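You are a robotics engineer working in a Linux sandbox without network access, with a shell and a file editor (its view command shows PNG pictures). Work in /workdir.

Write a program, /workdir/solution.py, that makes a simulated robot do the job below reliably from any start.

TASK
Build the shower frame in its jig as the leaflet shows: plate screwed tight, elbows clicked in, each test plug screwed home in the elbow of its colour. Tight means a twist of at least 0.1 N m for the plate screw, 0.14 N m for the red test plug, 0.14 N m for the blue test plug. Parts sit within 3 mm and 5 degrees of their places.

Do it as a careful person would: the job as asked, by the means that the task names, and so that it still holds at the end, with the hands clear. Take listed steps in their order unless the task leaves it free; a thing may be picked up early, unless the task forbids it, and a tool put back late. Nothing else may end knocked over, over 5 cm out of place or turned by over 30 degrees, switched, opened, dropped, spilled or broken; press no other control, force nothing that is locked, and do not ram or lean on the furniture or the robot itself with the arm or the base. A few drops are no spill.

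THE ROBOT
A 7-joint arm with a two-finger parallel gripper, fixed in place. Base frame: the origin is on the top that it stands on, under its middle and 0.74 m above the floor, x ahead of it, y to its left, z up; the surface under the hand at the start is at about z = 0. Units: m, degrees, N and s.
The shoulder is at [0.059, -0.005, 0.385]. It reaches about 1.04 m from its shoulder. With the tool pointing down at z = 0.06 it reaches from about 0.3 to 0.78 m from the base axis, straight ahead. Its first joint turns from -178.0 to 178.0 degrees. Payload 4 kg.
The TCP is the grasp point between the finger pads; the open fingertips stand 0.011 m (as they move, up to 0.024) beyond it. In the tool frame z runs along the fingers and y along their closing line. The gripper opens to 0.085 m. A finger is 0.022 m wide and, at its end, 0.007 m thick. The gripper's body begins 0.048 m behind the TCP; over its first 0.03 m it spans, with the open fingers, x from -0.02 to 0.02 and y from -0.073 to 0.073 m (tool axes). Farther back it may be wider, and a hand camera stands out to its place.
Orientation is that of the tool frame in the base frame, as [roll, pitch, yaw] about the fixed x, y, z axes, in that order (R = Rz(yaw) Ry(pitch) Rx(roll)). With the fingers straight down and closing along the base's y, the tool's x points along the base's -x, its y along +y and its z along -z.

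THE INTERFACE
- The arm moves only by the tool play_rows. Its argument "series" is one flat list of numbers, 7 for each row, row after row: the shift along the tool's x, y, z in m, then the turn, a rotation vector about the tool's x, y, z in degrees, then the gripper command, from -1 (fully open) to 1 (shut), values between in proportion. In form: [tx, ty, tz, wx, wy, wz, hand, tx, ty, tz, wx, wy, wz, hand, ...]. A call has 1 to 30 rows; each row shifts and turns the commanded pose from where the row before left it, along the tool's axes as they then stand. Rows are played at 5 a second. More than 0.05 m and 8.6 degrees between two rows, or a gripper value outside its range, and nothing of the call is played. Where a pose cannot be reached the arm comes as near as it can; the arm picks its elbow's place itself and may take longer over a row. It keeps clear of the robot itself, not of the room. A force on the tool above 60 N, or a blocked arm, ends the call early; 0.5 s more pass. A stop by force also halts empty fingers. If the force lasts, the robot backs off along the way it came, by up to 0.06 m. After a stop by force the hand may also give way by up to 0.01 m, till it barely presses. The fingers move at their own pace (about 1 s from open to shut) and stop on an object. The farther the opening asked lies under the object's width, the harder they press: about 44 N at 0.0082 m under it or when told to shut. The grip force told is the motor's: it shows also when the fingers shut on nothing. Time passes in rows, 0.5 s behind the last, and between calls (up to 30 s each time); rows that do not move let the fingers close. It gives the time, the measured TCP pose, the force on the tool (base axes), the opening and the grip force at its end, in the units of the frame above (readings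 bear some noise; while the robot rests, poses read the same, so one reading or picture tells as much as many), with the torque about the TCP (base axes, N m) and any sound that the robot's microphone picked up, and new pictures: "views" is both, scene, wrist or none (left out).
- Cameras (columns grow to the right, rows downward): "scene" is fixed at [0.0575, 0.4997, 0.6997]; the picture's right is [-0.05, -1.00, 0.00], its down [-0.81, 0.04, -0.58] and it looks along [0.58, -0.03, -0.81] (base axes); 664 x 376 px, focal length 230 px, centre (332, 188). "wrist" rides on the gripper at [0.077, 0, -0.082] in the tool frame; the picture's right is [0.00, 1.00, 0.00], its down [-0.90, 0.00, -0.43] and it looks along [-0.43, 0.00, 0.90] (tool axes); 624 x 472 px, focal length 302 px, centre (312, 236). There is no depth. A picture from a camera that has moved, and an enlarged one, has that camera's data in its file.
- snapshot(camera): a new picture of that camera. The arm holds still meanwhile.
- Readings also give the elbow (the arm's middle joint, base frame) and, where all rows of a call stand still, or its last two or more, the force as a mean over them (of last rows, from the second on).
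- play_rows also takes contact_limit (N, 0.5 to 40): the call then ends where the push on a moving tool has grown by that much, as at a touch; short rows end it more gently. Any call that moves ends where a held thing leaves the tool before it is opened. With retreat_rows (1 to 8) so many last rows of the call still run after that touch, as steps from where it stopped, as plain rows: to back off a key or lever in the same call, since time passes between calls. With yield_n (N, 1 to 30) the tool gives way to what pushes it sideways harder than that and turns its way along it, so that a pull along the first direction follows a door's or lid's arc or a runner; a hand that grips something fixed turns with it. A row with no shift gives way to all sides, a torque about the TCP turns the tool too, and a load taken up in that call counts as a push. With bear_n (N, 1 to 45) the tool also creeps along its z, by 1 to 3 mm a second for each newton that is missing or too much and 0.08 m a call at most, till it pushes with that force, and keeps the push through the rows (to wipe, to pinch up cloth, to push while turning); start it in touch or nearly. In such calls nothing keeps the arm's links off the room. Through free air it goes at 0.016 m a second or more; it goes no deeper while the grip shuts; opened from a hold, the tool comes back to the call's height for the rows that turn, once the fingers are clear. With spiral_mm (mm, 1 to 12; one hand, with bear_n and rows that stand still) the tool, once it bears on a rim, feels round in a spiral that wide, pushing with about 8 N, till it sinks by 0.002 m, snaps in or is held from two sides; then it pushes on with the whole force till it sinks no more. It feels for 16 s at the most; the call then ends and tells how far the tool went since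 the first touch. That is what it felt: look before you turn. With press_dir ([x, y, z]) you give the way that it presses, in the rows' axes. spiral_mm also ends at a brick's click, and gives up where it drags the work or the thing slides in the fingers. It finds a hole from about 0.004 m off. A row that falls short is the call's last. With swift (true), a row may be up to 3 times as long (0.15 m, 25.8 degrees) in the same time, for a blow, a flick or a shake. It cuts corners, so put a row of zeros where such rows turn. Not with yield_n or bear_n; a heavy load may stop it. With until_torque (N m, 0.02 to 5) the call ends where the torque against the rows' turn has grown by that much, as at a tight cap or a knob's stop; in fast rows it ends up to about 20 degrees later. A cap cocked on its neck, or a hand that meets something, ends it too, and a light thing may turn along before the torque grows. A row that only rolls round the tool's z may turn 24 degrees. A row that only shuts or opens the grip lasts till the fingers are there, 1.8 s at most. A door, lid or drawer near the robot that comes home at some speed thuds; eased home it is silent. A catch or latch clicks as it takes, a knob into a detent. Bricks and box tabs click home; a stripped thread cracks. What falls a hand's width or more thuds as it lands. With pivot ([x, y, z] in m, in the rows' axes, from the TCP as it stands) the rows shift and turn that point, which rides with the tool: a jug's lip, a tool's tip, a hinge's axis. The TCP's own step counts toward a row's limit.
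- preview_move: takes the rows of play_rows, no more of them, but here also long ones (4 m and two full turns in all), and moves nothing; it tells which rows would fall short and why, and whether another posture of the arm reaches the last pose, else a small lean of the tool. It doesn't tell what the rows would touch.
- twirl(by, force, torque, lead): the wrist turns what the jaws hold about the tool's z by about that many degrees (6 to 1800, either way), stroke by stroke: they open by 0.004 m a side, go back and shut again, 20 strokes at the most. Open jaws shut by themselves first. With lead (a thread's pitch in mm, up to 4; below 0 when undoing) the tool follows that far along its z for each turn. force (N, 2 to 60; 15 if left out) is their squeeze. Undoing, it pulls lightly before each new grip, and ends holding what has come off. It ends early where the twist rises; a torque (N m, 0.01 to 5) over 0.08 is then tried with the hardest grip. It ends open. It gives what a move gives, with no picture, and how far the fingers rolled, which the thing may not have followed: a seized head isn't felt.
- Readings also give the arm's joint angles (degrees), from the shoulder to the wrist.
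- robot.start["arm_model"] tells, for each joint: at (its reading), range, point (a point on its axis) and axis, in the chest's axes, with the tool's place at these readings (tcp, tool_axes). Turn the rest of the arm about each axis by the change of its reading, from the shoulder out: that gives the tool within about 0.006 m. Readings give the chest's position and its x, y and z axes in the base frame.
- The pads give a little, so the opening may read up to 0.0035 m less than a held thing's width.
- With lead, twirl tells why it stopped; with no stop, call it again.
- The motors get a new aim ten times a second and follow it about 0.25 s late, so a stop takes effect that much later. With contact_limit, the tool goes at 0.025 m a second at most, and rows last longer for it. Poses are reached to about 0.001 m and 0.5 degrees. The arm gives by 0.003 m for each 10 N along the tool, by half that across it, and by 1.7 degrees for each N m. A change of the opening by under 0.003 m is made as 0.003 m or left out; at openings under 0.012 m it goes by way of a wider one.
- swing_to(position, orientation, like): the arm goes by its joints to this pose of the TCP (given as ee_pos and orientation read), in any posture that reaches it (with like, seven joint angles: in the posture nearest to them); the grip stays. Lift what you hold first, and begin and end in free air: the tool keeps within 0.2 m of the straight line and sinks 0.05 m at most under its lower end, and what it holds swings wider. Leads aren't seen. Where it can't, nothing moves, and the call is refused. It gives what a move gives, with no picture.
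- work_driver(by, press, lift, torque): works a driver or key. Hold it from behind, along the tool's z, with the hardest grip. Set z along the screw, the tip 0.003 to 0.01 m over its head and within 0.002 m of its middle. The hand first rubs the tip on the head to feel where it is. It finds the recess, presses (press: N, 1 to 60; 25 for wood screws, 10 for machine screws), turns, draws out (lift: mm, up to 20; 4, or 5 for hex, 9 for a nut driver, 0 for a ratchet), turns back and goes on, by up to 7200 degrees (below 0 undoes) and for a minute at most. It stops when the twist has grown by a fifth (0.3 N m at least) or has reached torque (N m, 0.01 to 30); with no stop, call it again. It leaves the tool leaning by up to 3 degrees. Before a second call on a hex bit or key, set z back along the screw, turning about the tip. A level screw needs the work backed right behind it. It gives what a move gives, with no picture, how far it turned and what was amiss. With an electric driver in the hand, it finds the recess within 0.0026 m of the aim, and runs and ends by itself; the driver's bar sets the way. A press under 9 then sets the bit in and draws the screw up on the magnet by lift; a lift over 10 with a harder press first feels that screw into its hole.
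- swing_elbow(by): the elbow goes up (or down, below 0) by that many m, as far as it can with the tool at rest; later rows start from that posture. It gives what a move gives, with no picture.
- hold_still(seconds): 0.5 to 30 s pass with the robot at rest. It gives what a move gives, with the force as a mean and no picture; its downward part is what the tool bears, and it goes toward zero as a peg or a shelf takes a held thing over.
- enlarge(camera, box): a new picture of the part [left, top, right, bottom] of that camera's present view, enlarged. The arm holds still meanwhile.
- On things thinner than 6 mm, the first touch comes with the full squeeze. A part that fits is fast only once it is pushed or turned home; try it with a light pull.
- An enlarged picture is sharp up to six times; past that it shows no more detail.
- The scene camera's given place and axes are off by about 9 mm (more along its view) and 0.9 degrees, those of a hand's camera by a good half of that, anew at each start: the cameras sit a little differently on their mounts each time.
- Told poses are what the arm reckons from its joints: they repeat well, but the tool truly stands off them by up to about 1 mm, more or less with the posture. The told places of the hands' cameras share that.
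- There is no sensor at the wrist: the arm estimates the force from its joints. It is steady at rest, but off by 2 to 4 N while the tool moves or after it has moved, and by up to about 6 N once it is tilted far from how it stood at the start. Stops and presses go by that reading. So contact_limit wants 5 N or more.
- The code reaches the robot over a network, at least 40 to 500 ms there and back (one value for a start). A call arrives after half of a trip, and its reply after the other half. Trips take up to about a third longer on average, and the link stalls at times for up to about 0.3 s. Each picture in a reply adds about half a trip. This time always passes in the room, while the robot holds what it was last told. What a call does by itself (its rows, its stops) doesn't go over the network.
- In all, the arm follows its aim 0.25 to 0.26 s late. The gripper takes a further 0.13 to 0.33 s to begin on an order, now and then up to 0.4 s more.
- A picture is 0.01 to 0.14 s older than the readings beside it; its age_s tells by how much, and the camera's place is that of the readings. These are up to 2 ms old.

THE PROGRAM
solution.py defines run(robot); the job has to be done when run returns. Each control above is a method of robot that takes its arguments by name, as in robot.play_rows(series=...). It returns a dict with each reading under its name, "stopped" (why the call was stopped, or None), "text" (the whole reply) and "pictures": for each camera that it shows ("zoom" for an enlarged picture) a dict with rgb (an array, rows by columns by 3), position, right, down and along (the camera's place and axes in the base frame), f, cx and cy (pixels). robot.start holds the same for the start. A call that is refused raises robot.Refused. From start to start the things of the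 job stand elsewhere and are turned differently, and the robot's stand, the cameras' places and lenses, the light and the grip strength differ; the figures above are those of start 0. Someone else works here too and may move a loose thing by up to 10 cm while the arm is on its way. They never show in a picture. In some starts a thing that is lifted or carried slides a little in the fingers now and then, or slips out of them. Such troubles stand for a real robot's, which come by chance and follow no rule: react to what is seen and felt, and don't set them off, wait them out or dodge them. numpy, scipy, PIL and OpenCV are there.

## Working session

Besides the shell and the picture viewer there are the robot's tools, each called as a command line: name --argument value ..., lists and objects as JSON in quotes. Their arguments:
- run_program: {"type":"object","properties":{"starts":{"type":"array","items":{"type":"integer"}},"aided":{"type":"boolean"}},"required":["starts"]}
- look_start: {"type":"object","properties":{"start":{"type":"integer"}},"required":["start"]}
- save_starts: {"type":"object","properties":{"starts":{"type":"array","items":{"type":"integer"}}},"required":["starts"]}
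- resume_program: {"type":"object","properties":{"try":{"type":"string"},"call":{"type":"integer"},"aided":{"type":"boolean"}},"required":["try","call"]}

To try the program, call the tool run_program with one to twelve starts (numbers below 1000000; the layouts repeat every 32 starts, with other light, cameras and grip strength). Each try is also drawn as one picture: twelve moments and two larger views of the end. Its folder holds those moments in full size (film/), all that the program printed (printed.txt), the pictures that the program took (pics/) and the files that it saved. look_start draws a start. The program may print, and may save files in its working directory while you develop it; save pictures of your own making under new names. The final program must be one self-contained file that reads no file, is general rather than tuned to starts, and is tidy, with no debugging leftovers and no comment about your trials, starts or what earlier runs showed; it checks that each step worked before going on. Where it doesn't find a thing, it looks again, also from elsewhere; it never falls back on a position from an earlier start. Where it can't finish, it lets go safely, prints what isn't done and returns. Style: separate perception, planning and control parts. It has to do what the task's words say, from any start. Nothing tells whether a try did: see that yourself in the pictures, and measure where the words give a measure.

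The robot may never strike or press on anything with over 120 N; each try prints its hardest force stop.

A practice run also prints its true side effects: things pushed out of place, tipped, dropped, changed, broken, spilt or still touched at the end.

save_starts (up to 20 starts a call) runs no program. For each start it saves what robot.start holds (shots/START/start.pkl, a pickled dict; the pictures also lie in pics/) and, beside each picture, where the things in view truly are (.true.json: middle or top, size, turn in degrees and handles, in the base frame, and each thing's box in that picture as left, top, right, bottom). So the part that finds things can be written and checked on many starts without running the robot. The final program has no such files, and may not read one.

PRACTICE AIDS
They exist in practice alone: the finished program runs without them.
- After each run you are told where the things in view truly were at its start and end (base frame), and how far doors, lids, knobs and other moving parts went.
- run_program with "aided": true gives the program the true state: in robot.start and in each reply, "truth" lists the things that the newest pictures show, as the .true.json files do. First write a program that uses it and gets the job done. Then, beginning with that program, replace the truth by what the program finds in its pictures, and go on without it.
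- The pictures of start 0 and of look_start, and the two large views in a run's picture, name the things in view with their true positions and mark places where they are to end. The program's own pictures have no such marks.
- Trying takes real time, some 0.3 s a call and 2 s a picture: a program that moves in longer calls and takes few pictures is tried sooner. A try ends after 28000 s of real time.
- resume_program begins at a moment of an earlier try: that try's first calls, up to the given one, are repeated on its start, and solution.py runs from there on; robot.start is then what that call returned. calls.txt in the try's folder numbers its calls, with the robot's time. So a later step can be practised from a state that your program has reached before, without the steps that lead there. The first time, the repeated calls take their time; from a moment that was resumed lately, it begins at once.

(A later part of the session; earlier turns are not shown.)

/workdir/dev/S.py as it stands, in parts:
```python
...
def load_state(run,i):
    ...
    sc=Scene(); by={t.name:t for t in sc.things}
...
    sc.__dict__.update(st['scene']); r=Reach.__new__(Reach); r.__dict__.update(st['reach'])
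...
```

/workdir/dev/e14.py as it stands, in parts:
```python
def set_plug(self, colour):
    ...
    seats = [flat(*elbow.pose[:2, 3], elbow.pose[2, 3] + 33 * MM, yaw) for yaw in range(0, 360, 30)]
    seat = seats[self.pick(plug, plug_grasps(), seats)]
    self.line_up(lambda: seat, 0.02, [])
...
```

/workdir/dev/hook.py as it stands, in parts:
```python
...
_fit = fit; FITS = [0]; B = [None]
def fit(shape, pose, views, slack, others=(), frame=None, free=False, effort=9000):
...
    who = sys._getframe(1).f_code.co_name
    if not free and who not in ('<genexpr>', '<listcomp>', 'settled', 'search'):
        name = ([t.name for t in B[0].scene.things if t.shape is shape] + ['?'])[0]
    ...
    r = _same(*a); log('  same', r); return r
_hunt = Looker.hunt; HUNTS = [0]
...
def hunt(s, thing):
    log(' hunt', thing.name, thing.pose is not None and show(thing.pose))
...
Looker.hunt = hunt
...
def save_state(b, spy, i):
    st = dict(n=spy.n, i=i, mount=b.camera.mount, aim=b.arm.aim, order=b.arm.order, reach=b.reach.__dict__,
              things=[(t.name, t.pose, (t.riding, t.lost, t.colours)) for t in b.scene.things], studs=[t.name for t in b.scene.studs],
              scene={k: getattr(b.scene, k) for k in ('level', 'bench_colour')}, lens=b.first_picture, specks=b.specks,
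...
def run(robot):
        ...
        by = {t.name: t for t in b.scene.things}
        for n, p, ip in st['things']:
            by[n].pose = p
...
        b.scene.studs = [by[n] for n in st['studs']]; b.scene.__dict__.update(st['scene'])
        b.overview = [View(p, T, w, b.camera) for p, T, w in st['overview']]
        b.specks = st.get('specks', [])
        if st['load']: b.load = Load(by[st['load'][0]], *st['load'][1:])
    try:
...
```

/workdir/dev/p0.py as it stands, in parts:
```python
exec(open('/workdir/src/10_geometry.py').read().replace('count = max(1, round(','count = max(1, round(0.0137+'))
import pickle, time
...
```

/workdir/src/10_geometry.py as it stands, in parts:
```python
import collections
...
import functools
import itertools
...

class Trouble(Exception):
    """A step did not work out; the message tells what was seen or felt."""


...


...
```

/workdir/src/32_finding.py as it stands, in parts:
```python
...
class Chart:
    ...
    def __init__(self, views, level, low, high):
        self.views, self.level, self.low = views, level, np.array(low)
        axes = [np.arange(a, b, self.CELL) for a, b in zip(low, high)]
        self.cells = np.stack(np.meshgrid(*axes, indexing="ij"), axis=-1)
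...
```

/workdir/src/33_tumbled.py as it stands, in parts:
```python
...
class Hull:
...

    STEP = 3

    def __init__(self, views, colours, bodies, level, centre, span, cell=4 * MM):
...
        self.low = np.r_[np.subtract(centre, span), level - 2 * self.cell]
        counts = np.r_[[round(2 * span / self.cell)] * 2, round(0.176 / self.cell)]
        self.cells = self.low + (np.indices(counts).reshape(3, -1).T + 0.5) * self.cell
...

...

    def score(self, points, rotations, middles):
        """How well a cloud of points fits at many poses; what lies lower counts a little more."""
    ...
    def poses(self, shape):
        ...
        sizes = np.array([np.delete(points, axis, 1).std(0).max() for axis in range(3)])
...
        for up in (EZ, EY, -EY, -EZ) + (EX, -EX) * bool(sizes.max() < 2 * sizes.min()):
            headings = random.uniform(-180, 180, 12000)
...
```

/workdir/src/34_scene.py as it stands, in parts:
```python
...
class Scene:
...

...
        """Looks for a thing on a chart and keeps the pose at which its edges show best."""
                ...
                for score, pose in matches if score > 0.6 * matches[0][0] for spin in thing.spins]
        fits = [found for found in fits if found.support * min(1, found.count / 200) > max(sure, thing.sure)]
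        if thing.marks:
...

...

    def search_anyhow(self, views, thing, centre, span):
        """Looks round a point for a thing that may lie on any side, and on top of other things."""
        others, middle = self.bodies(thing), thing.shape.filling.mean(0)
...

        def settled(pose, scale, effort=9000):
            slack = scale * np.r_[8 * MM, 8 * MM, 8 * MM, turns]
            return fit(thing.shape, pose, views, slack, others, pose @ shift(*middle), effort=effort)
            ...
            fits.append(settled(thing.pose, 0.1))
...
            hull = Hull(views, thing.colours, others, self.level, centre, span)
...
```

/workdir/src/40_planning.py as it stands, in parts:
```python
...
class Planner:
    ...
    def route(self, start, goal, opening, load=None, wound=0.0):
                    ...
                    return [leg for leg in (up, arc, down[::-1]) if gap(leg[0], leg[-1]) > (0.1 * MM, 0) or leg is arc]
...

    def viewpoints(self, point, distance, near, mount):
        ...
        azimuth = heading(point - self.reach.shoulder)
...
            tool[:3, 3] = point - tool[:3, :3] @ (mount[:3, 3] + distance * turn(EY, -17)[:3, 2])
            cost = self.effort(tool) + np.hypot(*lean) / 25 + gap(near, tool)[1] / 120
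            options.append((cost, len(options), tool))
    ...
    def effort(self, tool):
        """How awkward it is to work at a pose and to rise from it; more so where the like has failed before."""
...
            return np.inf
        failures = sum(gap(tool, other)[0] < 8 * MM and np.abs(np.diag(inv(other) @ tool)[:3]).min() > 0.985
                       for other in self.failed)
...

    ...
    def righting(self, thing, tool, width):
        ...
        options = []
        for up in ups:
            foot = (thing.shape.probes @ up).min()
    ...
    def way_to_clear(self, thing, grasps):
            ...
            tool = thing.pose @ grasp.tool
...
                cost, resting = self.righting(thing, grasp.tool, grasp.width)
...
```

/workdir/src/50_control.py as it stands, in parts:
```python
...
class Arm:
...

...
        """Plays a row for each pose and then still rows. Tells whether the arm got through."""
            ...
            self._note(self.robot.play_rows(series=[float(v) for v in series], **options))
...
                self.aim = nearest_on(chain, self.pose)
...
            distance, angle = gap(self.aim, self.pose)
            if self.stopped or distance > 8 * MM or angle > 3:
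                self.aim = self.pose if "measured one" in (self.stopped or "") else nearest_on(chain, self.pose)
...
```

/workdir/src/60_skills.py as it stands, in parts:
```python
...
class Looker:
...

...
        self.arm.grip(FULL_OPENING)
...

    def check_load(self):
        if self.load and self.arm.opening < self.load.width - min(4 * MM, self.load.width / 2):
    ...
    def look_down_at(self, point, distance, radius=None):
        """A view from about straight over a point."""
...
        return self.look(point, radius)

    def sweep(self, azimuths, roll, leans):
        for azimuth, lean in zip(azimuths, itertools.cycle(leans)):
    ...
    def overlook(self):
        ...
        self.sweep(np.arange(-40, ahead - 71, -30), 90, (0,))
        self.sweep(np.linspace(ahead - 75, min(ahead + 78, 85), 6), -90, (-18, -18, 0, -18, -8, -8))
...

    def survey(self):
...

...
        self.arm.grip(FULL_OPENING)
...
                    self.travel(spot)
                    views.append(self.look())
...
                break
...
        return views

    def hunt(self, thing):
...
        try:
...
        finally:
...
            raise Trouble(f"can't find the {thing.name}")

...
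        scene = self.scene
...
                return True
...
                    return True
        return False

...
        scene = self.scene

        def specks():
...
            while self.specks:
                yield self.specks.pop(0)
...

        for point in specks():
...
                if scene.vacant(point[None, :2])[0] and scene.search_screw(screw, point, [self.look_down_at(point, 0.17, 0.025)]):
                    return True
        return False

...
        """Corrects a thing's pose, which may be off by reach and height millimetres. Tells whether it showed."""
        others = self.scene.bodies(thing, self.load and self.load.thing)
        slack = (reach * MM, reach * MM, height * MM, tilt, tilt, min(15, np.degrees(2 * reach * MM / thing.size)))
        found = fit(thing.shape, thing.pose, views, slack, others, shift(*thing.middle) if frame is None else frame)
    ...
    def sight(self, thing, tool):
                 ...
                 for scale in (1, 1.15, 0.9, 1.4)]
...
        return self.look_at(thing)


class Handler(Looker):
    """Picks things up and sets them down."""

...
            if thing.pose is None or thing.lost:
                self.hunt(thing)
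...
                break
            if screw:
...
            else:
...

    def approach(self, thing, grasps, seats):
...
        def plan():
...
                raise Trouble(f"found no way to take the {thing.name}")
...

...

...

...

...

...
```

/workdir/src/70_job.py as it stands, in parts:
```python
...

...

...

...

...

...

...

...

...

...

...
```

```bash
cd /workdir/dev && python - <<'E'
from ed import F
with F('src/10_geometry.py') as f:
    f.rep('''is seen or felt."""''' if 0 else '''class Trouble(Exception):
    """A step did not work out; the message tells what was seen or felt."""
''','''class Trouble(Exception):
    """A step did not work out; the message tells what was seen or felt."""


class NoWay(Trouble):
    """The planner found no free way to a pose."""
''')
with F('src/33_tumbled.py') as f:
    f.rep("    CELL, STEP = 4 * MM, 3\n","    STEP = 3\n")
    f.rep("centre, span):\n        self.low","centre, span, cell=4 * MM):\n        self.cell = cell\n        self.low")
    f.t=f.t.replace("self.CELL","self.cell").replace("* 2, 44]","* 2, round(0.176 / self.cell)]")
    f.rep('''    def score(self''','''    def likeliest(self, shape):
        """The cells that a shape most likely fills, the best first."""
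        volume = np.prod(np.ptp(shape.bounds, axis=0))
        smooth = ndimage.gaussian_filter(self.fill.reshape(self.counts).clip(-1), np.clip(volume ** (1 / 3) / 8 / self.cell, 1, 2))
        return self.cells[np.argsort(-smooth.ravel())[:int(volume / self.cell ** 3) + 20]]

    def score(self''')
    f.sub("        smooth = ndimage.gaussian_filter(self.fill.reshape(self.counts).clip(-1), 1.5)","        for up in","        likely = self.likeliest(shape)\n")
with F('src/34_scene.py') as f:
    f.rep("def search(self, chart, thing):","def search(self, chart, thing, sure=0.0):")
    f.rep("min(1, found.count / 200) > thing.sure]","min(1, found.count / 200) > max(sure, thing.sure)]")
    f.rep('''    def search_anyhow(''','''    def guess(self, views, thing, centre, span):
        """About where round a point the views show a thing's colours."""
        hull = Hull(views, thing.colours, self.bodies(thing), self.level, centre, span, span / 50)
        cells = hull.likeliest(thing.shape)
        return cells[np.linalg.norm(cells - cells[0], axis=1) < thing.size].mean(0)

    def search_anyhow(''')
    f.sub("        turns = np.minimum(20","\n        def settled",'''        levers = np.linalg.norm(np.cross(np.eye(3)[:, None], thing.shape.probes - middle), axis=2).max(1)
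        turns = np.minimum(20, np.degrees(8 * MM / levers))
''')
    f.rep("        if thing.colours is not None and not (fits and merit(fits[0]) > 0.7):","        if not (fits and merit(fits[0]) > 0.7):")
with F('src/40_planning.py') as f:
    f.rep('raise Trouble("found no free way for the hand")','raise NoWay("found no free way for the hand")')
    f.rep('''        for roll, lean in itertools.product(range(-120, 121, 30), (0, -20, 20, -40)):
            tool = self.reach.from_polar([0.4, azimuth, 0, roll, 0, lean])''','''        leans = ((0, 0), (0, -20), (0, 20), (0, -40), (24, 0), (-24, 0))
        for roll, lean in itertools.product(range(-120, 121, 30), leans):
            tool = self.reach.from_polar([0.4, azimuth, 0, roll, *lean])''')
    f.rep("cost = self.reach.strain(tool) + abs(lean) / 25 + gap","cost = self.effort(tool) + np.hypot(*lean) / 25 + gap")
    f.rep('''        failures = sum(''','''        if tool[2, 2] > -0.5:
            return np.inf
        failures = sum(''')
    f.rep("            if tool[2, 2] < -0.5 and np.isfinite(self.effort(tool)):","            if np.isfinite(self.effort(tool)):")
    f.rep("return max(self.reach.strain(tool), 0.5 * self.reach.strain(shift(z=0.06) @ tool)) + 2 * failures",
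          "return max(self.reach.strain(tool), min(3, 0.5 * self.reach.strain(shift(z=0.08) @ tool))) + 2 * failures")
with F('src/50_control.py') as f:
    f.rep("def follow(self, poses, rest=0, **options):","def follow(self, poses, rest=0, wary=True, **options):")
    f.rep('''            distance, angle = gap(self.aim, self.pose)
''','''            if wary and "leant on" in self.reply["text"]:
                self.aim = nearest_on(chain, self.pose)
                passed = np.argmin([np.dot(gap(pose, self.aim), (1, MM)) for pose in chain])
                self.follow(paced([self.aim, *chain[passed::-1]], 0.03), wary=False)
                raise Trouble("the arm touched something and has backed off")
            distance, angle = gap(self.aim, self.pose)
''')
with F('src/60_skills.py') as f:
    f.rep('''    def check_load(self):''','''    def visit(self, spots):
        """Takes the open hand to the first of some poses to which there is a free way."""
        self.arm.grip(FULL_OPENING)
        for spot in itertools.islice(spots, 8):
            with contextlib.suppress(NoWay):
                return self.travel(spot)
        raise NoWay("found no place to look from")

    def check_load(self):''')
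    f.sub("        for spot in self.planner.viewpoints(point, distance, self.arm.aim, self.camera.mount):\n            self.arm.grip","    def sweep",'''        self.visit(self.planner.viewpoints(point, distance, self.arm.aim, self.camera.mount))
        return self.look(point, radius)

''')
    f.sub("    def views_round","    def hunt_screw",'''    def views_round(self, point, distance, count=3, apart=15):
        """Views of a spot from a few sides, which lie so many degrees apart."""
        views, mount = [], self.camera.mount
        self.arm.grip(FULL_OPENING)
        for spot in self.planner.viewpoints(point, distance, self.arm.aim, mount):
            eye = (spot @ mount)[:3, 3]
            if all(angle_between(eye - point, view.pose[:3, 3] - point) > apart for view in views):
                with contextlib.suppress(NoWay):
                    self.travel(spot)
                    views.append(self.look())
            if len(views) == count:
                break
        if not views:
            raise NoWay("found no place to look from")
        return views

    def hunt(self, thing):
        """Finds a thing that isn't where it was, or whose place isn't known."""
        last, near = thing.pose, None if thing.pose is None else thing.middle
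        thing.pose = None
        try:
            found = self.hunt_screw(thing, near) if thing in self.scene.screws else self.hunt_part(thing, near)
        finally:
            thing.lost = thing.pose is None
            thing.pose = last if thing.lost else thing.pose
        if not found:
            raise Trouble(f"can't find the {thing.name}")

    def hunt_part(self, thing, near):
        """Looks round a point and then all over the bench: for the thing on its foot, and else on any side."""
        scene = self.scene
        for centre, span in [(near, 0.25)] * (near is not None) + [(scene.jig.pose[:3, 3], 0.7)]:
            views = self.views_round(centre, 0.36, 4) if centre is near else self.overlook()
            if scene.search(scene.chart(views, centre[:2], (span + 0.1, span + 0.1)), thing, 0.68 * (thing.colours is not None)):
                return True
            if thing.colours is not None:
                spot = scene.guess(views, thing, centre[:2], span)
                views = self.views_round(spot, 0.19 + 0.45 * thing.size, 5, 28)
                if scene.search_anyhow(views, thing, spot[:2], 0.06 + 0.6 * thing.size):
                    return True
        return False

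''')
    f.rep("(-18, -18, 0, -18, -8, -8))\n","(-18, -18, 0, -18, -8, -8))\n        return self.overview\n")
    f.sub("    def hunt_screw","    def refit",'''    def hunt_screw(self, screw, near):
        """Takes a close look at one speck after another."""
        scene = self.scene

        def specks():
            if near is not None:
                yield from scene.specks(scene.chart(self.views_round(near, 0.27), near[:2], (0.2, 0.2)))[:4]
            while self.specks:
                yield self.specks.pop(0)
            yield from scene.specks(scene.chart(self.overlook()))

        for point in specks():
            with contextlib.suppress(NoWay):
                if scene.vacant(point[None, :2])[0] and scene.search_screw(screw, point, [self.look_down_at(point, 0.17, 0.025)]):
                    return True
        return False

''')
    f.rep("def refit(self, thing, views, reach, height=1.0, frame=None):","def refit(self, thing, views, reach, height=1.0, frame=None, tilt=0.0):")
    f.rep("slack = (reach * MM, reach * MM, height * MM, 0, 0, min(","slack = (reach * MM, reach * MM, height * MM, tilt, tilt, min(")
    f.sub("        for spot in itertools.chain(spots, self.planner","\n\nclass Handler",'''        self.visit(spot for spot in itertools.chain(spots, self.planner.viewpoints(thing.middle, distance, tool, mount))
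                   if self.planner.effort(spot) < 2.5 and self.planner.clearance(spot, FULL_OPENING) > 0.015)
        return self.look_at(thing)
''')
    f.sub("    def approach","    def look_at_load",'''    def fetch(self, thing, grasps, seats, **how):
        """Takes a thing up for one of the seats, by way of free bench if it lies badly. Returns that seat's number."""
        planner, screw = self.planner, thing in self.scene.screws
        for moved in range(4):
            if thing.pose is None or thing.lost:
                self.hunt(thing)
            if planner.choose(thing, grasps, seats, 3 if screw and not moved else np.inf):
                break
            if screw:
                spots = planner.clear_spots(thing, lying_screw(0, 0, 0, 0), grasps[:1], seats[0][:3, 3])
                self.set_down(spots[self.pick(thing, lying_screw_grasps(), spots, **how)])
            else:
                grasp, spots = planner.way_to_clear(thing, tumbled_grasps(thing.name))
                self.set_down(spots[self.pick(thing, [grasp], spots)])
        return self.pick(thing, grasps, seats, **how)

    def approach(self, thing, grasps, seats):
        """Brings the open fingers over a thing, looking as they go. Returns the grasp, the seat and the way left."""
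        def plan():
            choice = self.planner.choose(thing, grasps, seats)
            if choice is None:
                raise Trouble(f"found no way to take the {thing.name}")
            return choice

        for _ in range(3):
            if thing.pose is None or thing.lost:
                self.hunt(thing)
            thing.lost = not self.refit(thing, [self.sight(thing, thing.pose @ plan()[0].tool)], 8, 1.5)
            if thing.lost:
                continue
            grasp, seat, opening = plan()
            tool, body = thing.pose @ grasp.tool, apply(thing.pose, thing.shape.probes)
            near = body[np.linalg.norm(body - tool[:3, 3], axis=1) < 0.12]
            rise = (near[:, 2].max() + 0.012 - apply(tool, hand_shape(round(opening, 3)).probes)[:, 2].min()) * way_out(tool)
            self.arm.grip(opening)
            self.planner.failed.append(tool)
            self.travel(shift(*rise) @ tool)
            thing.lost = not self.refit(thing, [self.look_at(thing)], 3)
            if not thing.lost:
                return grasp, seat, rise
        raise Trouble(f"the {thing.name} isn't where it was seen")

    def pick(self, thing, grasps, seats, feel=False, height=0.012):
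        """Takes a thing up so that it can go on one of the seats. Returns that seat's number.

        With feel, the fingertips go down till they touch what the thing lies on.
        """
        arm = self.arm
        grasp, seat, rise = self.approach(thing, grasps, seats)
        tool = thing.pose @ grasp.tool
        arm.settle(shift(*rise) @ tool)
        if arm.move(shift(z=4 * MM * feel) @ tool, 0.005, contact_limit=9) and feel:
            arm.move(shift(z=-3 * MM) @ tool, 0.0015, contact_limit=6)
            thing.pose[2, 3] += np.clip((arm.pose - tool)[2, 3], -1.5 * MM, 1.5 * MM)
        if (arm.pose - tool)[2, 3] > 3 * MM:
            raise Trouble(f"the fingers met something on their way down to the {thing.name}")
        self.lift(thing, grasp, height)
        self.planner.failed.pop()
        return [other is seat for other in seats].index(True)

    def lift(self, thing, grasp, height):
        """Shuts the fingers on a thing, raises it a little and sees how it sits."""
        arm = self.arm
        arm.grip(0)
        if arm.opening < 3 * MM if grasp.rough else abs(arm.opening + 1.2 * MM - grasp.width) > 3 * MM:
            raise Trouble(f"the fingers closed to {arm.opening / MM:.0f} mm on the {thing.name}")
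        self.load = Load(thing, inv(arm.pose) @ thing.pose, 6 * MM if grasp.rough else arm.opening)
        arm.move(shift(z=height) @ arm.aim, 0.008, rest=1)
        if not grasp.rough:
            self.weigh_up(self.look_at_load())

''')
    f.rep("arm.move(shift(z=rise) @ arm.aim, 0.02, rest=1)","arm.move(shift(*rise * way_out(arm.aim)) @ arm.aim, 0.02, rest=1)")
    f.sub("    def put_aside","    def press_down",'''    def put_aside(self):
        """Sets the load down on free bench."""
        thing, hold, width = self.load
        thing.pose = self.arm.pose @ hold
        resting = self.planner.righting(thing, inv(hold), width)[1]
        spots = self.planner.clear_spots(thing, resting, [Grasp(inv(hold), width, (), 0)], thing.middle)
        if not spots:
            raise Trouble(f"found no free place for the {thing.name}")
        self.set_down(spots[0])

    def set_down(self, spot):
        thing = self.load.thing
        self.travel(shift(z=0.02) @ spot @ inv(self.load.hold))
        self.arm.move(shift(z=-4 * MM) @ spot @ inv(self.load.hold), 0.003, contact_limit=7)
        self.check_load()
        self.let_go()
        thing.lost = thing not in self.scene.screws

''')
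    f.rep('''                    arm.bear(force)
''','''                    arm.bear(force)
            if not done():
                arm.move(shift(z=-2.5 * MM) @ arm.aim, 0.001, rest=2)
''')
with F('src/10_geometry.py') as f: f.rep("import collections\n","import collections\nimport contextlib\n")
with F('src/70_job.py') as f:
    f.sub("    def install","    def fit_stud",'''    def install(self, thing, grasps, seats, guides, height, entry, tries, peeks=(), snug=None, above=1.5 * MM):
        """Takes a part to one of its seats() and sees that it sits there."""
        number = self.fetch(thing, grasps, seats())
        self.line_up(lambda: seats()[number], height, guides, peeks)
        place = self.lower(seats()[number], entry, tries, above=above)
        if snug is not None:
            self.arm.move(shift(*snug) @ place @ inv(self.load.hold), 0.002)
        self.let_go()
        thing.pose = place
        if not self.sits(thing):
            raise Trouble(f"the {thing.name} doesn't sit in its place")

    def sits(self, thing):
        """Whether a part is seen level and at its height, close to where it should be."""
        place = thing.pose
        thing.lost = not self.refit(thing, self.views_round(thing.middle, 0.15 + 0.5 * thing.size, 2, 25), 4, 3, tilt=1.5)
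        off = apply(thing.pose, thing.shape.probes) - apply(place, thing.shape.probes)
        thing.lost |= np.abs(off[:, 2]).max() > 3.5 * MM or np.linalg.norm(off.mean(0)) > 4 * MM
        if not thing.lost:
            thing.pose = flat(*thing.pose[:2, 3], place[2, 3], heading(thing.pose[:3, 0]))
        return not thing.lost

''')
    f.rep("snug=jig.pose[:3, :3] @ (1.6, 1.6, 0) * MM)","snug=jig.pose[:3, :3] @ (1.6, 1.6, 0) * MM, above=3 * MM)")
    f.rep("0.045, 0.035, tries, peeks)","0.045, 0.035, tries, peeks, above=7 * MM)")
    f.sub("        if not self.planner.can_take(screw","        self.line_up(lambda: seats()[number], 8 * MM","        number = self.fetch(screw, slanted_screw_grasps(), seats(), feel=True)\n")
    f.rep("(25, 35, 45, 45)","(25, 35, 45)")
    f.rep("seat = seats[self.pick(plug, plug_grasps(), seats)]","seat = seats[self.fetch(plug, plug_grasps(), seats)]")
    f.rep('''            arm.roll(-10)
            arm.move(shift(z=0.025)''','''            arm.roll(-10)
            arm.grip(2 * opening)
            arm.move(shift(z=0.025)''')
    f.rep('''        for _ in range(14):
            self.hover_over(plug''','''        for _ in range(14):
            self.secure(colour)
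            self.hover_over(plug''')
    f.rep("                return self.secure(colour)\n","                return\n")
    f.sub("    def secure","    def inspect",'''    def secure(self, colour):
        """Clicks an elbow in again, with its plug, if it was heard to pop out."""
        plug, elbow = self.scene.plugs[colour], self.scene.elbows[colour]
        if not plug.riding and [sound for sound in self.arm.heard if sound in ("pop", "snap")][-1:] != ["pop"]:
            return
        if not plug.riding:
            plug.riding, plug.pose = True, inv(elbow.pose) @ plug.pose
        top = plug.pose[2, 3] + 37 * MM
        if not (self.sits(elbow) and self.click_in(colour, top)):
            self.lay_elbow(colour)
            if not self.click_in(colour, top):
                raise Trouble(f"the {colour} elbow didn't click")
        plug.riding, plug.pose = False, elbow.pose @ plug.pose

''')
    f.rep('''        yaw = heading(elbow.pose[:3, 3] - self.reach.shoulder) if opening else heading(self.scene.plugs[colour].pose[:3, 0]) + 90
        tool = min(either_way(tool_down(elbow.pose[:3, 3] + (top + fingertip(opening)) * EZ, yaw)), key=self.reach.strain)
''','''        tool = tool_down(elbow.pose[:3, 3] + (top + fingertip(opening)) * EZ, heading(elbow.pose[:3, 3] - self.reach.shoulder))
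''')
    f.rep("for tries in range(5):","for tries in range(7):")
    f.rep("arm.move(shift(z=0.04) @ arm.aim, 0.01)\n\n    def withdraw","arm.move(shift(*0.04 * way_out(arm.aim)) @ arm.aim, 0.01)\n\n    def withdraw")
with F('dev/hook.py') as f:
    f.rep("(t.name, t.pose, t.in_place)","(t.name, t.pose, (t.riding, t.lost, t.colours))")
    f.rep("for n, p, ip in st['things']: by[n].pose, by[n].in_place = p, ip","for n, p, ip in st['things']:\n            by[n].pose = p\n            if ip: by[n].riding, by[n].lost, by[n].colours = ip")
    f.rep("        b.specks = st.get('specks', [])\n","        b.specks = st.get('specks', [])\n")
    f.rep("frame=None, free=False):\n    r = _fit(shape, pose, views, slack, others, frame, free)","frame=None, free=False, effort=9000):\n    r = _fit(shape, pose, views, slack, others, frame, free, effort)")
    f.rep("(len(views) < 5 and who != '<genexpr>' or r.support > 0.5)","who not in ('<genexpr>', '<listcomp>', 'settled', 'search')")
    f.sub("_hunt = Looker.hunt","def save_state",'''_hunt = Looker.hunt; HUNTS = [0]
def truth_of(spy, thing):
    return [f"{t['name']} {t['centre']} {t['yaw']} t{t['tilt']};" for t in spy.truth if t['name'].split()[-1] in thing.name or 'tail' in t['name'] and 'elbow' in thing.name]
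def hunt(s, thing):
    log(' hunt', thing.name, thing.pose is not None and show(thing.pose))
    try: _hunt(s, thing)
    finally: log('  truth', *truth_of(s.arm.robot, thing))
    log(' found', show(thing.pose), 'middle', thing.middle * 1e3)
Looker.hunt = hunt
def dump_views(kind, scene, thing, views, *args):
    HUNTS[0] += 1; log(f'  {kind} hunt{HUNTS[0]:02d}', *args)
    pickle.dump((kind, thing.name, args, [(v.picture, v.tool, v.opening) for v in views], views[0].camera.mount, {t.name: t.pose for t in scene.things},
                 scene.level, scene.bench_colour, thing.colours, B[0].arm.robot.truth), open(f'hunt{HUNTS[0]:02d}.pkl', 'wb'))
def spy_on(kind):
    old = getattr(Scene, kind)
    def new(s, views, thing, *args):
        dump_views(kind, s, thing, views, *args); t = time.process_time(); r = old(s, views, thing, *args); log('   ->', r, f'cpu {time.process_time() - t:.0f}'); return r
    setattr(Scene, kind, new)
spy_on('guess'); spy_on('search_anyhow')
''')
with F('dev/S.py') as f:
    f.rep("for n,p,ip in st['things']: by[n].pose,by[n].in_place=p,ip","for n,p,ip in st['things']: by[n].pose=p")
E
cd .. && python dev/build.py dev/hook.py && ls runs/033_start10[357]/hunt*
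```

```text
runs/033_start103/hunt01.pkl
runs/033_start105/hunt01.pkl
runs/033_start105/hunt02.pkl
runs/033_start105/hunt03.pkl
runs/033_start107/hunt01.pkl
runs/033_start107/hunt02.pkl
```

```bash
cd /workdir && ls && wc -l src/*.py dev/*.py
```

```text
dev
pics
runs
shots
solution.py
src
start0
   231 src/10_geometry.py
   159 src/20_parts.py
    50 src/22_patterns.py
   231 src/30_perception.py
   114 src/32_finding.py
   109 src/33_tumbled.py
   126 src/34_scene.py
   296 src/40_planning.py
    98 src/42_grasps.py
   101 src/50_control.py
   348 src/60_skills.py
   345 src/70_job.py
    28 dev/D.py
     6 dev/F.py
    40 dev/S.py
    62 dev/ba0.py
    11 dev/build.py
    13 dev/e1.py
    40 dev/e10.py
    34 dev/e11.py
    67 dev/e12.py
     4 dev/e13.py
    28 dev/e14.py
    23 dev/e2.py
    30 dev/e3.py
    39 dev/e4.py
    24 dev/e5.py
    16 dev/e6.py
    18 dev/e7.py
    17 dev/e8.py
    28 dev/e9.py
     9 dev/ed.py
    98 dev/hook.py
    35 dev/kin0.py
    51 dev/lib0.py
    62 dev/m1.py
    29 dev/m2.py
    33 dev/m3.py
    25 dev/m4.py
    15 dev/mont.py
    99 dev/p0.py
    16 dev/st.py
    18 dev/t1.py
    18 dev/t10.py
     7 dev/t11.py
    15 dev/t12.py
    11 dev/t13.py
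     8 dev/t14.py
     5 dev/t15.py
    12 dev/t16.py
    10 dev/t17.py
    12 dev/t2.py
    12 dev/t3.py
    11 dev/t3b.py
    11 dev/t4.py
    26 dev/t5.py
    18 dev/t6.py
    15 dev/t7.py
    13 dev/t7b.py
    15 dev/t8.py
     4 dev/t9.py
  3449 total
```

```bash
cd /workdir && cat src/10_geometry.py src/20_parts.py
```

```text
import collections
import contextlib
import functools
import itertools
import re

import cv2
import numpy as np
from scipy import ndimage
from scipy.optimize import least_squares
from scipy.spatial.transform import Rotation

MM = 0.001
EX, EY, EZ = np.eye(3)


class Trouble(Exception):
    """A step did not work out; the message tells what was seen or felt."""


class NoWay(Trouble):
    """The planner found no free way to a pose."""


# =============================================================================
# Geometry: poses are 4 x 4 matrices, lengths in metres, angles in degrees
# =============================================================================

def shift(x=0.0, y=0.0, z=0.0):
    pose = np.eye(4)
    pose[:3, 3] = x, y, z
    return pose


def turn(axis, degrees):
    pose = np.eye(4)
    pose[:3, :3] = cv2.Rodrigues(np.asarray(axis, float) * np.radians(degrees))[0]
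    return pose


def twist(six):
    """Pose from a shift and a rotation vector in radians."""
    pose = shift(*six[:3])
    pose[:3, :3] = cv2.Rodrigues(np.array(six[3:6], float))[0]
    return pose


def flat(x, y, z, yaw):
    return shift(x, y, z) @ turn(EZ, yaw)


def inv(pose):
    out = np.eye(4)
    out[:3, :3] = pose[:3, :3].T
    out[:3, 3] = -pose[:3, :3].T @ pose[:3, 3]
    return out


def apply(pose, points):
    return np.asarray(points, float) @ pose[:3, :3].T + pose[:3, 3]


def rotvec(matrix):
    return Rotation.from_matrix(matrix[:3, :3]).as_rotvec()


def unit(v):
    return v / np.maximum(np.linalg.norm(v, axis=-1, keepdims=True), 1e-12)


def wrap(degrees, period=360.0):
    return (degrees + period / 2) % period - period / 2


def heading(v):
    return float(np.degrees(np.arctan2(v[1], v[0])))


def angle_between(a, b):
    return float(np.degrees(np.arccos(np.clip(unit(a) @ unit(b), -1, 1))))


def gap(a, b):
    """Distance and angle between two poses."""
    return (float(np.linalg.norm(a[:3, 3] - b[:3, 3])),
            float(np.degrees(np.linalg.norm(rotvec(inv(a) @ b)))))


def blend(a, b, share):
    out = a @ twist([0, 0, 0, *(share * rotvec(inv(a) @ b))])
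    out[:3, 3] = a[:3, 3] + share * (b[:3, 3] - a[:3, 3])
    return out


def tool_down(position, yaw):
    """Fingers straight down, the camera's side of the hand towards the heading yaw."""
    return flat(*position, yaw) @ turn(EX, 180)


def stood_on(up):
    """The least turn that brings a direction to point straight up."""
    axis = np.cross(up, EZ)
    return turn(unit(axis) if np.linalg.norm(axis) > 1e-6 else EX, angle_between(up, EZ))


def way_out(tool):
    """The steepest direction in which open fingers can leave what lies between them."""
    return unit(EZ - tool[:3, 1] * tool[2, 1])


class Shape:
    """A rigid thing, given in millimetres: edges that show in pictures and convex solids."""

    def __init__(self, spacing=3.0):
        self.spacing = spacing
        self.points, self.tangents = np.zeros((0, 3)), np.zeros((0, 3))
        self.rods, self.solids, self.corners = [], [], []

    def line(self, a, b, spacing=None):
        a, b = np.array(a, float), np.array(b, float)
        count = max(1, round(np.linalg.norm(b - a) / (spacing or self.spacing)))
        share = (np.arange(count)[:, None] + 0.5) / count
        return self._edges(a + share * (b - a), np.tile(unit(b - a), (count, 1)))

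    def loop(self, corners, spacing=None):
        for a, b in zip(corners, np.roll(corners, -1, axis=0)):
            self.line(a, b, spacing)
        return self

    def circle(self, centre, radius, axis=2, spacing=None):
        count = max(12, int(2 * np.pi * radius / (spacing or self.spacing)))
        out = self._ring(count, axis)
        return self._edges(np.array(centre) + radius * out, np.cross(np.eye(3)[axis], out))

    def prism(self, outline, axis, low, high, edges=True, solid=True):
        """An outline in the two other axes, drawn out along the given one."""
        ends = [np.insert(np.array(outline, float), axis, end, axis=1) for end in (low, high)]
        if edges:
            self.loop(ends[0]).loop(ends[1])
            for a, b in zip(*ends):
                self.line(a, b)
        if solid:
            normals = unit(np.cross(np.roll(ends[0], -1, axis=0) - ends[0], np.eye(3)[axis]))
            normals *= np.sign(np.sum(normals * (ends[0] - ends[0].mean(0)), axis=1))[:, None]
            offsets = np.r_[np.sum(normals * ends[0], axis=1), high, -low]
            self.solids.append((np.vstack([normals, np.eye(3)[axis], -np.eye(3)[axis]]), offsets * MM))
            self.corners.append(np.vstack(ends) * MM)
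        return self

    def box(self, x, y, z, edges=True):
        outline = [(x[0], y[0]), (x[1], y[0]), (x[1], y[1]), (x[0], y[1])]
        return self.prism(outline, 2, min(z), max(z), edges)

    def rod(self, centre, radius, axis, low, high, rims=(0, 1), solid=True):
        """A cylinder along an axis, round the centre given in the two other axes."""
        ends = [np.insert(np.array(centre, float), axis, end) for end in (low, high)]
        for i in rims:
            self.circle(ends[i], radius, axis)
        count = max(1, round((high - low) / self.spacing))
        share = (np.arange(count)[:, None] + 0.5) / count
        self.rods.append(((ends[0] + share * (ends[1] - ends[0])) * MM, np.eye(3)[axis], radius * MM))
        if solid:
            outline = np.delete(self._ring(12, axis), axis, axis=1) * radius + centre
            self.prism(outline, axis, low, high, edges=False)
        return self

    def outline_from(self, eye):
        """Edge points and their tangents, with the flanks of the cylinders as seen from eye."""
        points, tangents = [self.points], [self.tangents]
        for spine, axis, radius in self.rods:
            to_eye = eye - spine[0]
            to_eye = to_eye - axis * (to_eye @ axis)
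            near = radius / max(np.linalg.norm(to_eye), 1e-9)
            if near < 0.8:
                for side in (-1, 1):
                    out = near * unit(to_eye) + side * np.sqrt(1 - near ** 2) * np.cross(axis, unit(to_eye))
                    points.append(spine + radius * out)
                    tangents.append(np.tile(axis, (len(spine), 1)))
        return np.vstack(points), np.vstack(tangents)

    def entry(self, eye, rays, grow=0.0):
        """How many times its length each ray from eye runs till it enters the shape (all in the shape's axes)."""
        nearest = np.full(len(rays), np.inf)
        for normals, offsets in self.solids:
            rate = rays @ normals.T
            rate[np.abs(rate) < 1e-12] = 1e-12
            share = (offsets + grow - normals @ eye) / rate
            enter, leave = np.where(rate < 0, share, 0).max(1), np.where(rate > 0, share, np.inf).min(1)
            nearest = np.where(enter < leave, np.minimum(nearest, enter), nearest)
        return nearest

    def hides(self, eye, points, grow=-0.25 * MM):
        """Which points lie behind or in the shape as seen from eye."""
        return self.entry(eye, points - eye, grow) < 1

    def distance(self, points):
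        """About how far each point lies outside the shape (below zero: inside)."""
        return np.min([(points @ normals.T - offsets).max(1) for normals, offsets in self.solids], axis=0)

    def bounds(self):
        corners = np.vstack(self.corners)
        return corners.min(0), corners.max(0)

    def probes(self):
        """Points along the edges of the solids, with which to feel for collisions."""
        points = []
        for corners in self.corners:
            ends = corners.reshape(2, -1, 3)
            partners = np.vstack([np.roll(ends, 1, axis=1).reshape(-1, 3), ends[1]])
            for a, b in zip(np.vstack([corners, ends[0]]), partners):
                length = np.linalg.norm(b - a)
                points.append(np.linspace(a, b, 2 + int(length / max(8 * MM, length / 25))))
        return np.unique(np.vstack(points).round(5), axis=0)

    def filling(self):
        """A few hundred points spread evenly through the shape."""
        points = np.random.default_rng(0).uniform(*self.bounds, (20000, 3))
        return points[self.distance(points) < -0.6 * MM][:300]

    def _edges(self, points, tangents):
        self.points = np.vstack([self.points, points * MM])
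        self.tangents = np.vstack([self.tangents, tangents])
        return self

    @staticmethod
    def _ring(count, axis):
        angles = np.arange(count) * 2 * np.pi / count
        return np.insert(np.c_[np.cos(angles), np.sin(angles)], axis, 0, axis=1)


# =============================================================================
# The kit: shapes in millimetres, each standing on z = 0, and where they belong
# =============================================================================

SIDES = (-1, 1)
COLOURS = ("red", "blue")


def jig_shape():
    shape = Shape(4).box((-128, 128), (-182, 182), (0, 15))
    for stud, s in itertools.product((-135, 135), SIDES):
        stop = [(0, 15), (0, 29), (3, 33), (16, 33), (16, 15)]
        shape.prism([(stud + s * (19.8 + a), z) for a, z in stop], 0, -30, 30)
        shape.prism([(s * (110.8 + a), z) for a, z in stop], 1, stud - 19, stud + 19)
    return shape


def stand_shape():
    """The block with two holes, in which a screw can be stood upright."""
    shape = Shape(2).box((-40, 40), (-18, 18), (0, 15))
    return shape.circle((-22, 0, 15), 3.5, spacing=0.7).circle((22, 0, 15), 3.5, spacing=0.7)


def stud_shape():
    housing = [(24.5, 63), (23, 61.4), (23, 47), (-23, 47), (-23, 61.4), (-24.5, 63)]
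    outline = [(-110, 0), (110, 0), (110, 63), *[(at + x, z) for at in (60, -60) for x, z in housing], (-110, 63)]
    shape = Shape().prism(outline, 1, -19, 19, solid=False).box((-110, 110), (-19, 19), (0, 47), False)
    for x in ((-110, -84), (-36, 36), (84, 110)):
        shape.box(x, (-19, 19), (0, 63), False)
    return shape


def noggin_shape():
    notch = [(19.4, 0), (19.4, 16), (-19.4, 16), (-19.4, 0)]
    outline = [(-170, 32), (170, 32), (170, 0), *[(at + x, z) for at in (135, -135) for x, z in notch], (-170, 0)]
    shape = Shape().prism(outline, 1, -22.5, 22.5, solid=False).box((-170, 170), (-22.5, 22.5), (16, 32), False)
    for x in ((-170, -154.4), (-115.6, 115.6), (154.4, 170)):
        shape.box(x, (-22.5, 22.5), (0, 32), False)
    return shape


def with_inserts(shape):
    for x, radius in itertools.product((-25, 25), (3.3, 6.05)):
        shape.circle((x, 0, 32), radius, spacing=1)
    return shape


def with_clips(shape):
    shape.spacing = 2
    jaw = [(13, 32), (13, 57), (11, 57), (8, 52.7), (8, 41)]
    for at in (-75, 75):
        outline = [(at + x, z) for x, z in jaw] + [(at - x, z) for x, z in jaw[::-1]]
        shape.prism(outline, 1, -8, 8, solid=False).box((at - 13, at + 13), (-8, 8), (32, 41), False)
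        for s in SIDES:
            shape.prism([(at + s * x, z) for x, z in jaw[:4] + [(8, 32)]], 1, -8, 8, edges=False)
    return shape


def plate_shape():
    """The blue ring lies towards +x, the long flange towards +y."""
    shape = Shape(2.5).box((-103.7, 103.7), (-26, 26), (0, 3))
    shape.box((-103.7, 103.7), (23.8, 26), (3, 19)).box((-45.3, 45.3), (-26, -23.8), (3, 19))
    for s in SIDES:
        shape.circle((s * 25, 0, 3), 3.95, spacing=0.8)
        for radius in (18.75, 22):
            shape.circle((s * 75, 0, 7), radius, spacing=2)
    return shape


def screw_shape():
    """The head sits on z = 0 and the shank hangs below it."""
    shape = Shape(0.4).rod((0, 0), 5.42, 2, 0, 2.9).rod((0, 0), 2.85, 2, -15.2, 0, ())
    return shape.circle((0, 0, 4.15), 4.3).circle((0, 0, -16), 2.2)


def lying_screw(x, y, z, yaw):
    """The pose of a screw that rests on its head's rim and its tip, the head towards yaw."""
    return flat(x, y, z + 5.4 * MM, yaw) @ turn(EY, 79)


def bore_shape():
    """The mouth of a threaded insert."""
    return Shape(0.4).circle((0, 0, 0), 3.3)


def elbow_shape():
    """The socket stands on the origin and the tail runs along +x."""
    shape = Shape(2).rod((0, 0), 18, 2, 0, 4).rod((0, 0), 13.8, 2, 4, 40, (1,)).circle((0, 0, 40), 11)
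    shape.rod((0, 14), 9.1, 0, 14, 32, (1,)).rod((0, 14), 7.5, 0, 32, 150, ()).rod((0, 14), 14, 0, 150, 180)
    return shape.circle((50, 0, 14), 7.55, 0).circle((85, 0, 14), 7.55, 0)


def plug_shape():
    """The wing runs along x."""
    shape = Shape(1.2).rod((0, 0), 10.3, 2, 0, 12.3, (0,)).rod((0, 0), 16, 2, 12.3, 16.5)
    return shape.box((-16.7, 16.7), (-4.8, 4.8), (16.5, 37))


def leaflet_shape():
    """The leaflet leans back along +x from its foot at the origin."""
    shape = Shape(8).loop([(0, -210, 1), (0, 210, 1), (190, 210, 265), (190, -210, 265)])
    return shape.prism([(0, 0), (195, 0), (195, 267), (188, 267), (0, 3)], 1, -210, 210, edges=False)


def driver_shape():
    """The handle lies round the origin and the shaft runs along +x."""
    shape = Shape().rod((0, 15), 3, 0, 54, 150, ()).rod((0, 15), 15, 0, -35, 5, (), solid=False)
    return shape.box((-54, 54), (-18, 18), (0, 33), False)


def room_shape():
    """The limits of the work area, behind the jig and to its right."""
    shape = Shape().box((450, 2000), (-2000, 2000), (-1000, 2000), False)
    return shape.box((-2000, 2000), (-2000, -720), (-1000, 2000), False)


def pedestal_shape():
    """The robot's own foot, base plate, column and mast."""
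    shape = Shape().box((-120, 124), (-133, 220), (72, 104), False).rod((25, 0), 85, 2, 0, 72, ())
    return shape.rod((60, 0), 52, 2, 104, 440, ()).rod((-40, 175), 45, 2, 104, 900, ())


def fingertip(opening):
    """How far the fingertips stand beyond the TCP at an opening."""
    return MM * float(np.interp(opening / MM, (0, 11, 30, 50, 60, 70, 78, 85),
                                (24.3, 24.2, 23.3, 20.8, 18.8, 16.2, 13.6, 11)))


@functools.lru_cache(maxsize=64)
def hand_shape(opening, whole=False):
    """The fingers in the tool frame, or the whole hand with its cameras and the wrist."""
    half, tip = opening / MM / 2, fingertip(opening) / MM
    shape = Shape().box((-20, 20), (-38, 38), (-80, -48 if whole else -60), False)
    for s in SIDES:
        shape.box((-11, 11), sorted((s * half, s * (half + 7))), (tip - 38, tip), False)
        for rib in ([(6, 3.5), (11.3, 6), (13.2, 14), (13.2, 46), (6, 46)], [(6, 17), (12, 17), (28, 46), (6, 46)]):
            shape.prism([(s * (half + y), tip - z) for y, z in rib], 0, -8, 8, edges=False)
        links = [(half + 1, tip - 48), (half + 3, tip - 38), (half + 14, tip - 38), (half + 32, tip - 48),
                 (min(half + 58, 73), -75), (8, -80)]
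        shape.prism([(s * y, z) for y, z in links], 0, -20, 20, edges=False)
    if whole:
        shape.rod((0, 0), 39, 2, -125, -76, ()).rod((0, 0), 47, 2, -350, -125, ())
        shape.box((55, 99), (-18, 18), (-115, -66), False).box((28, 74), (-48, 48), (-178, -113), False)
        shape.box((-68, -30), (-22, 22), (-117, -62), False)
    return shape


def pad_edges(opening):
    """The crisp edges of the two finger pads in the tool frame."""
    shape, half, tip = Shape(0.8), opening / MM / 2, fingertip(opening) / MM
    for s in SIDES:
        shape.line((-11, s * half, tip - 30), (-11, s * half, tip - 6))
        shape.line((-5, s * half, tip), (5, s * half, tip))
        shape.line((11, s * (half + 1.52), tip - 35), (11, s * (half + 1.52), tip - 6))
        shape.line((11, s * (half + 6.53), tip - 33), (11, s * (half + 6.53), tip - 6))
        shape.line((11, s * (half + 2.5), tip - 37.5), (11, s * (half + 6), tip - 37.5), 0.3)
    return shape
```

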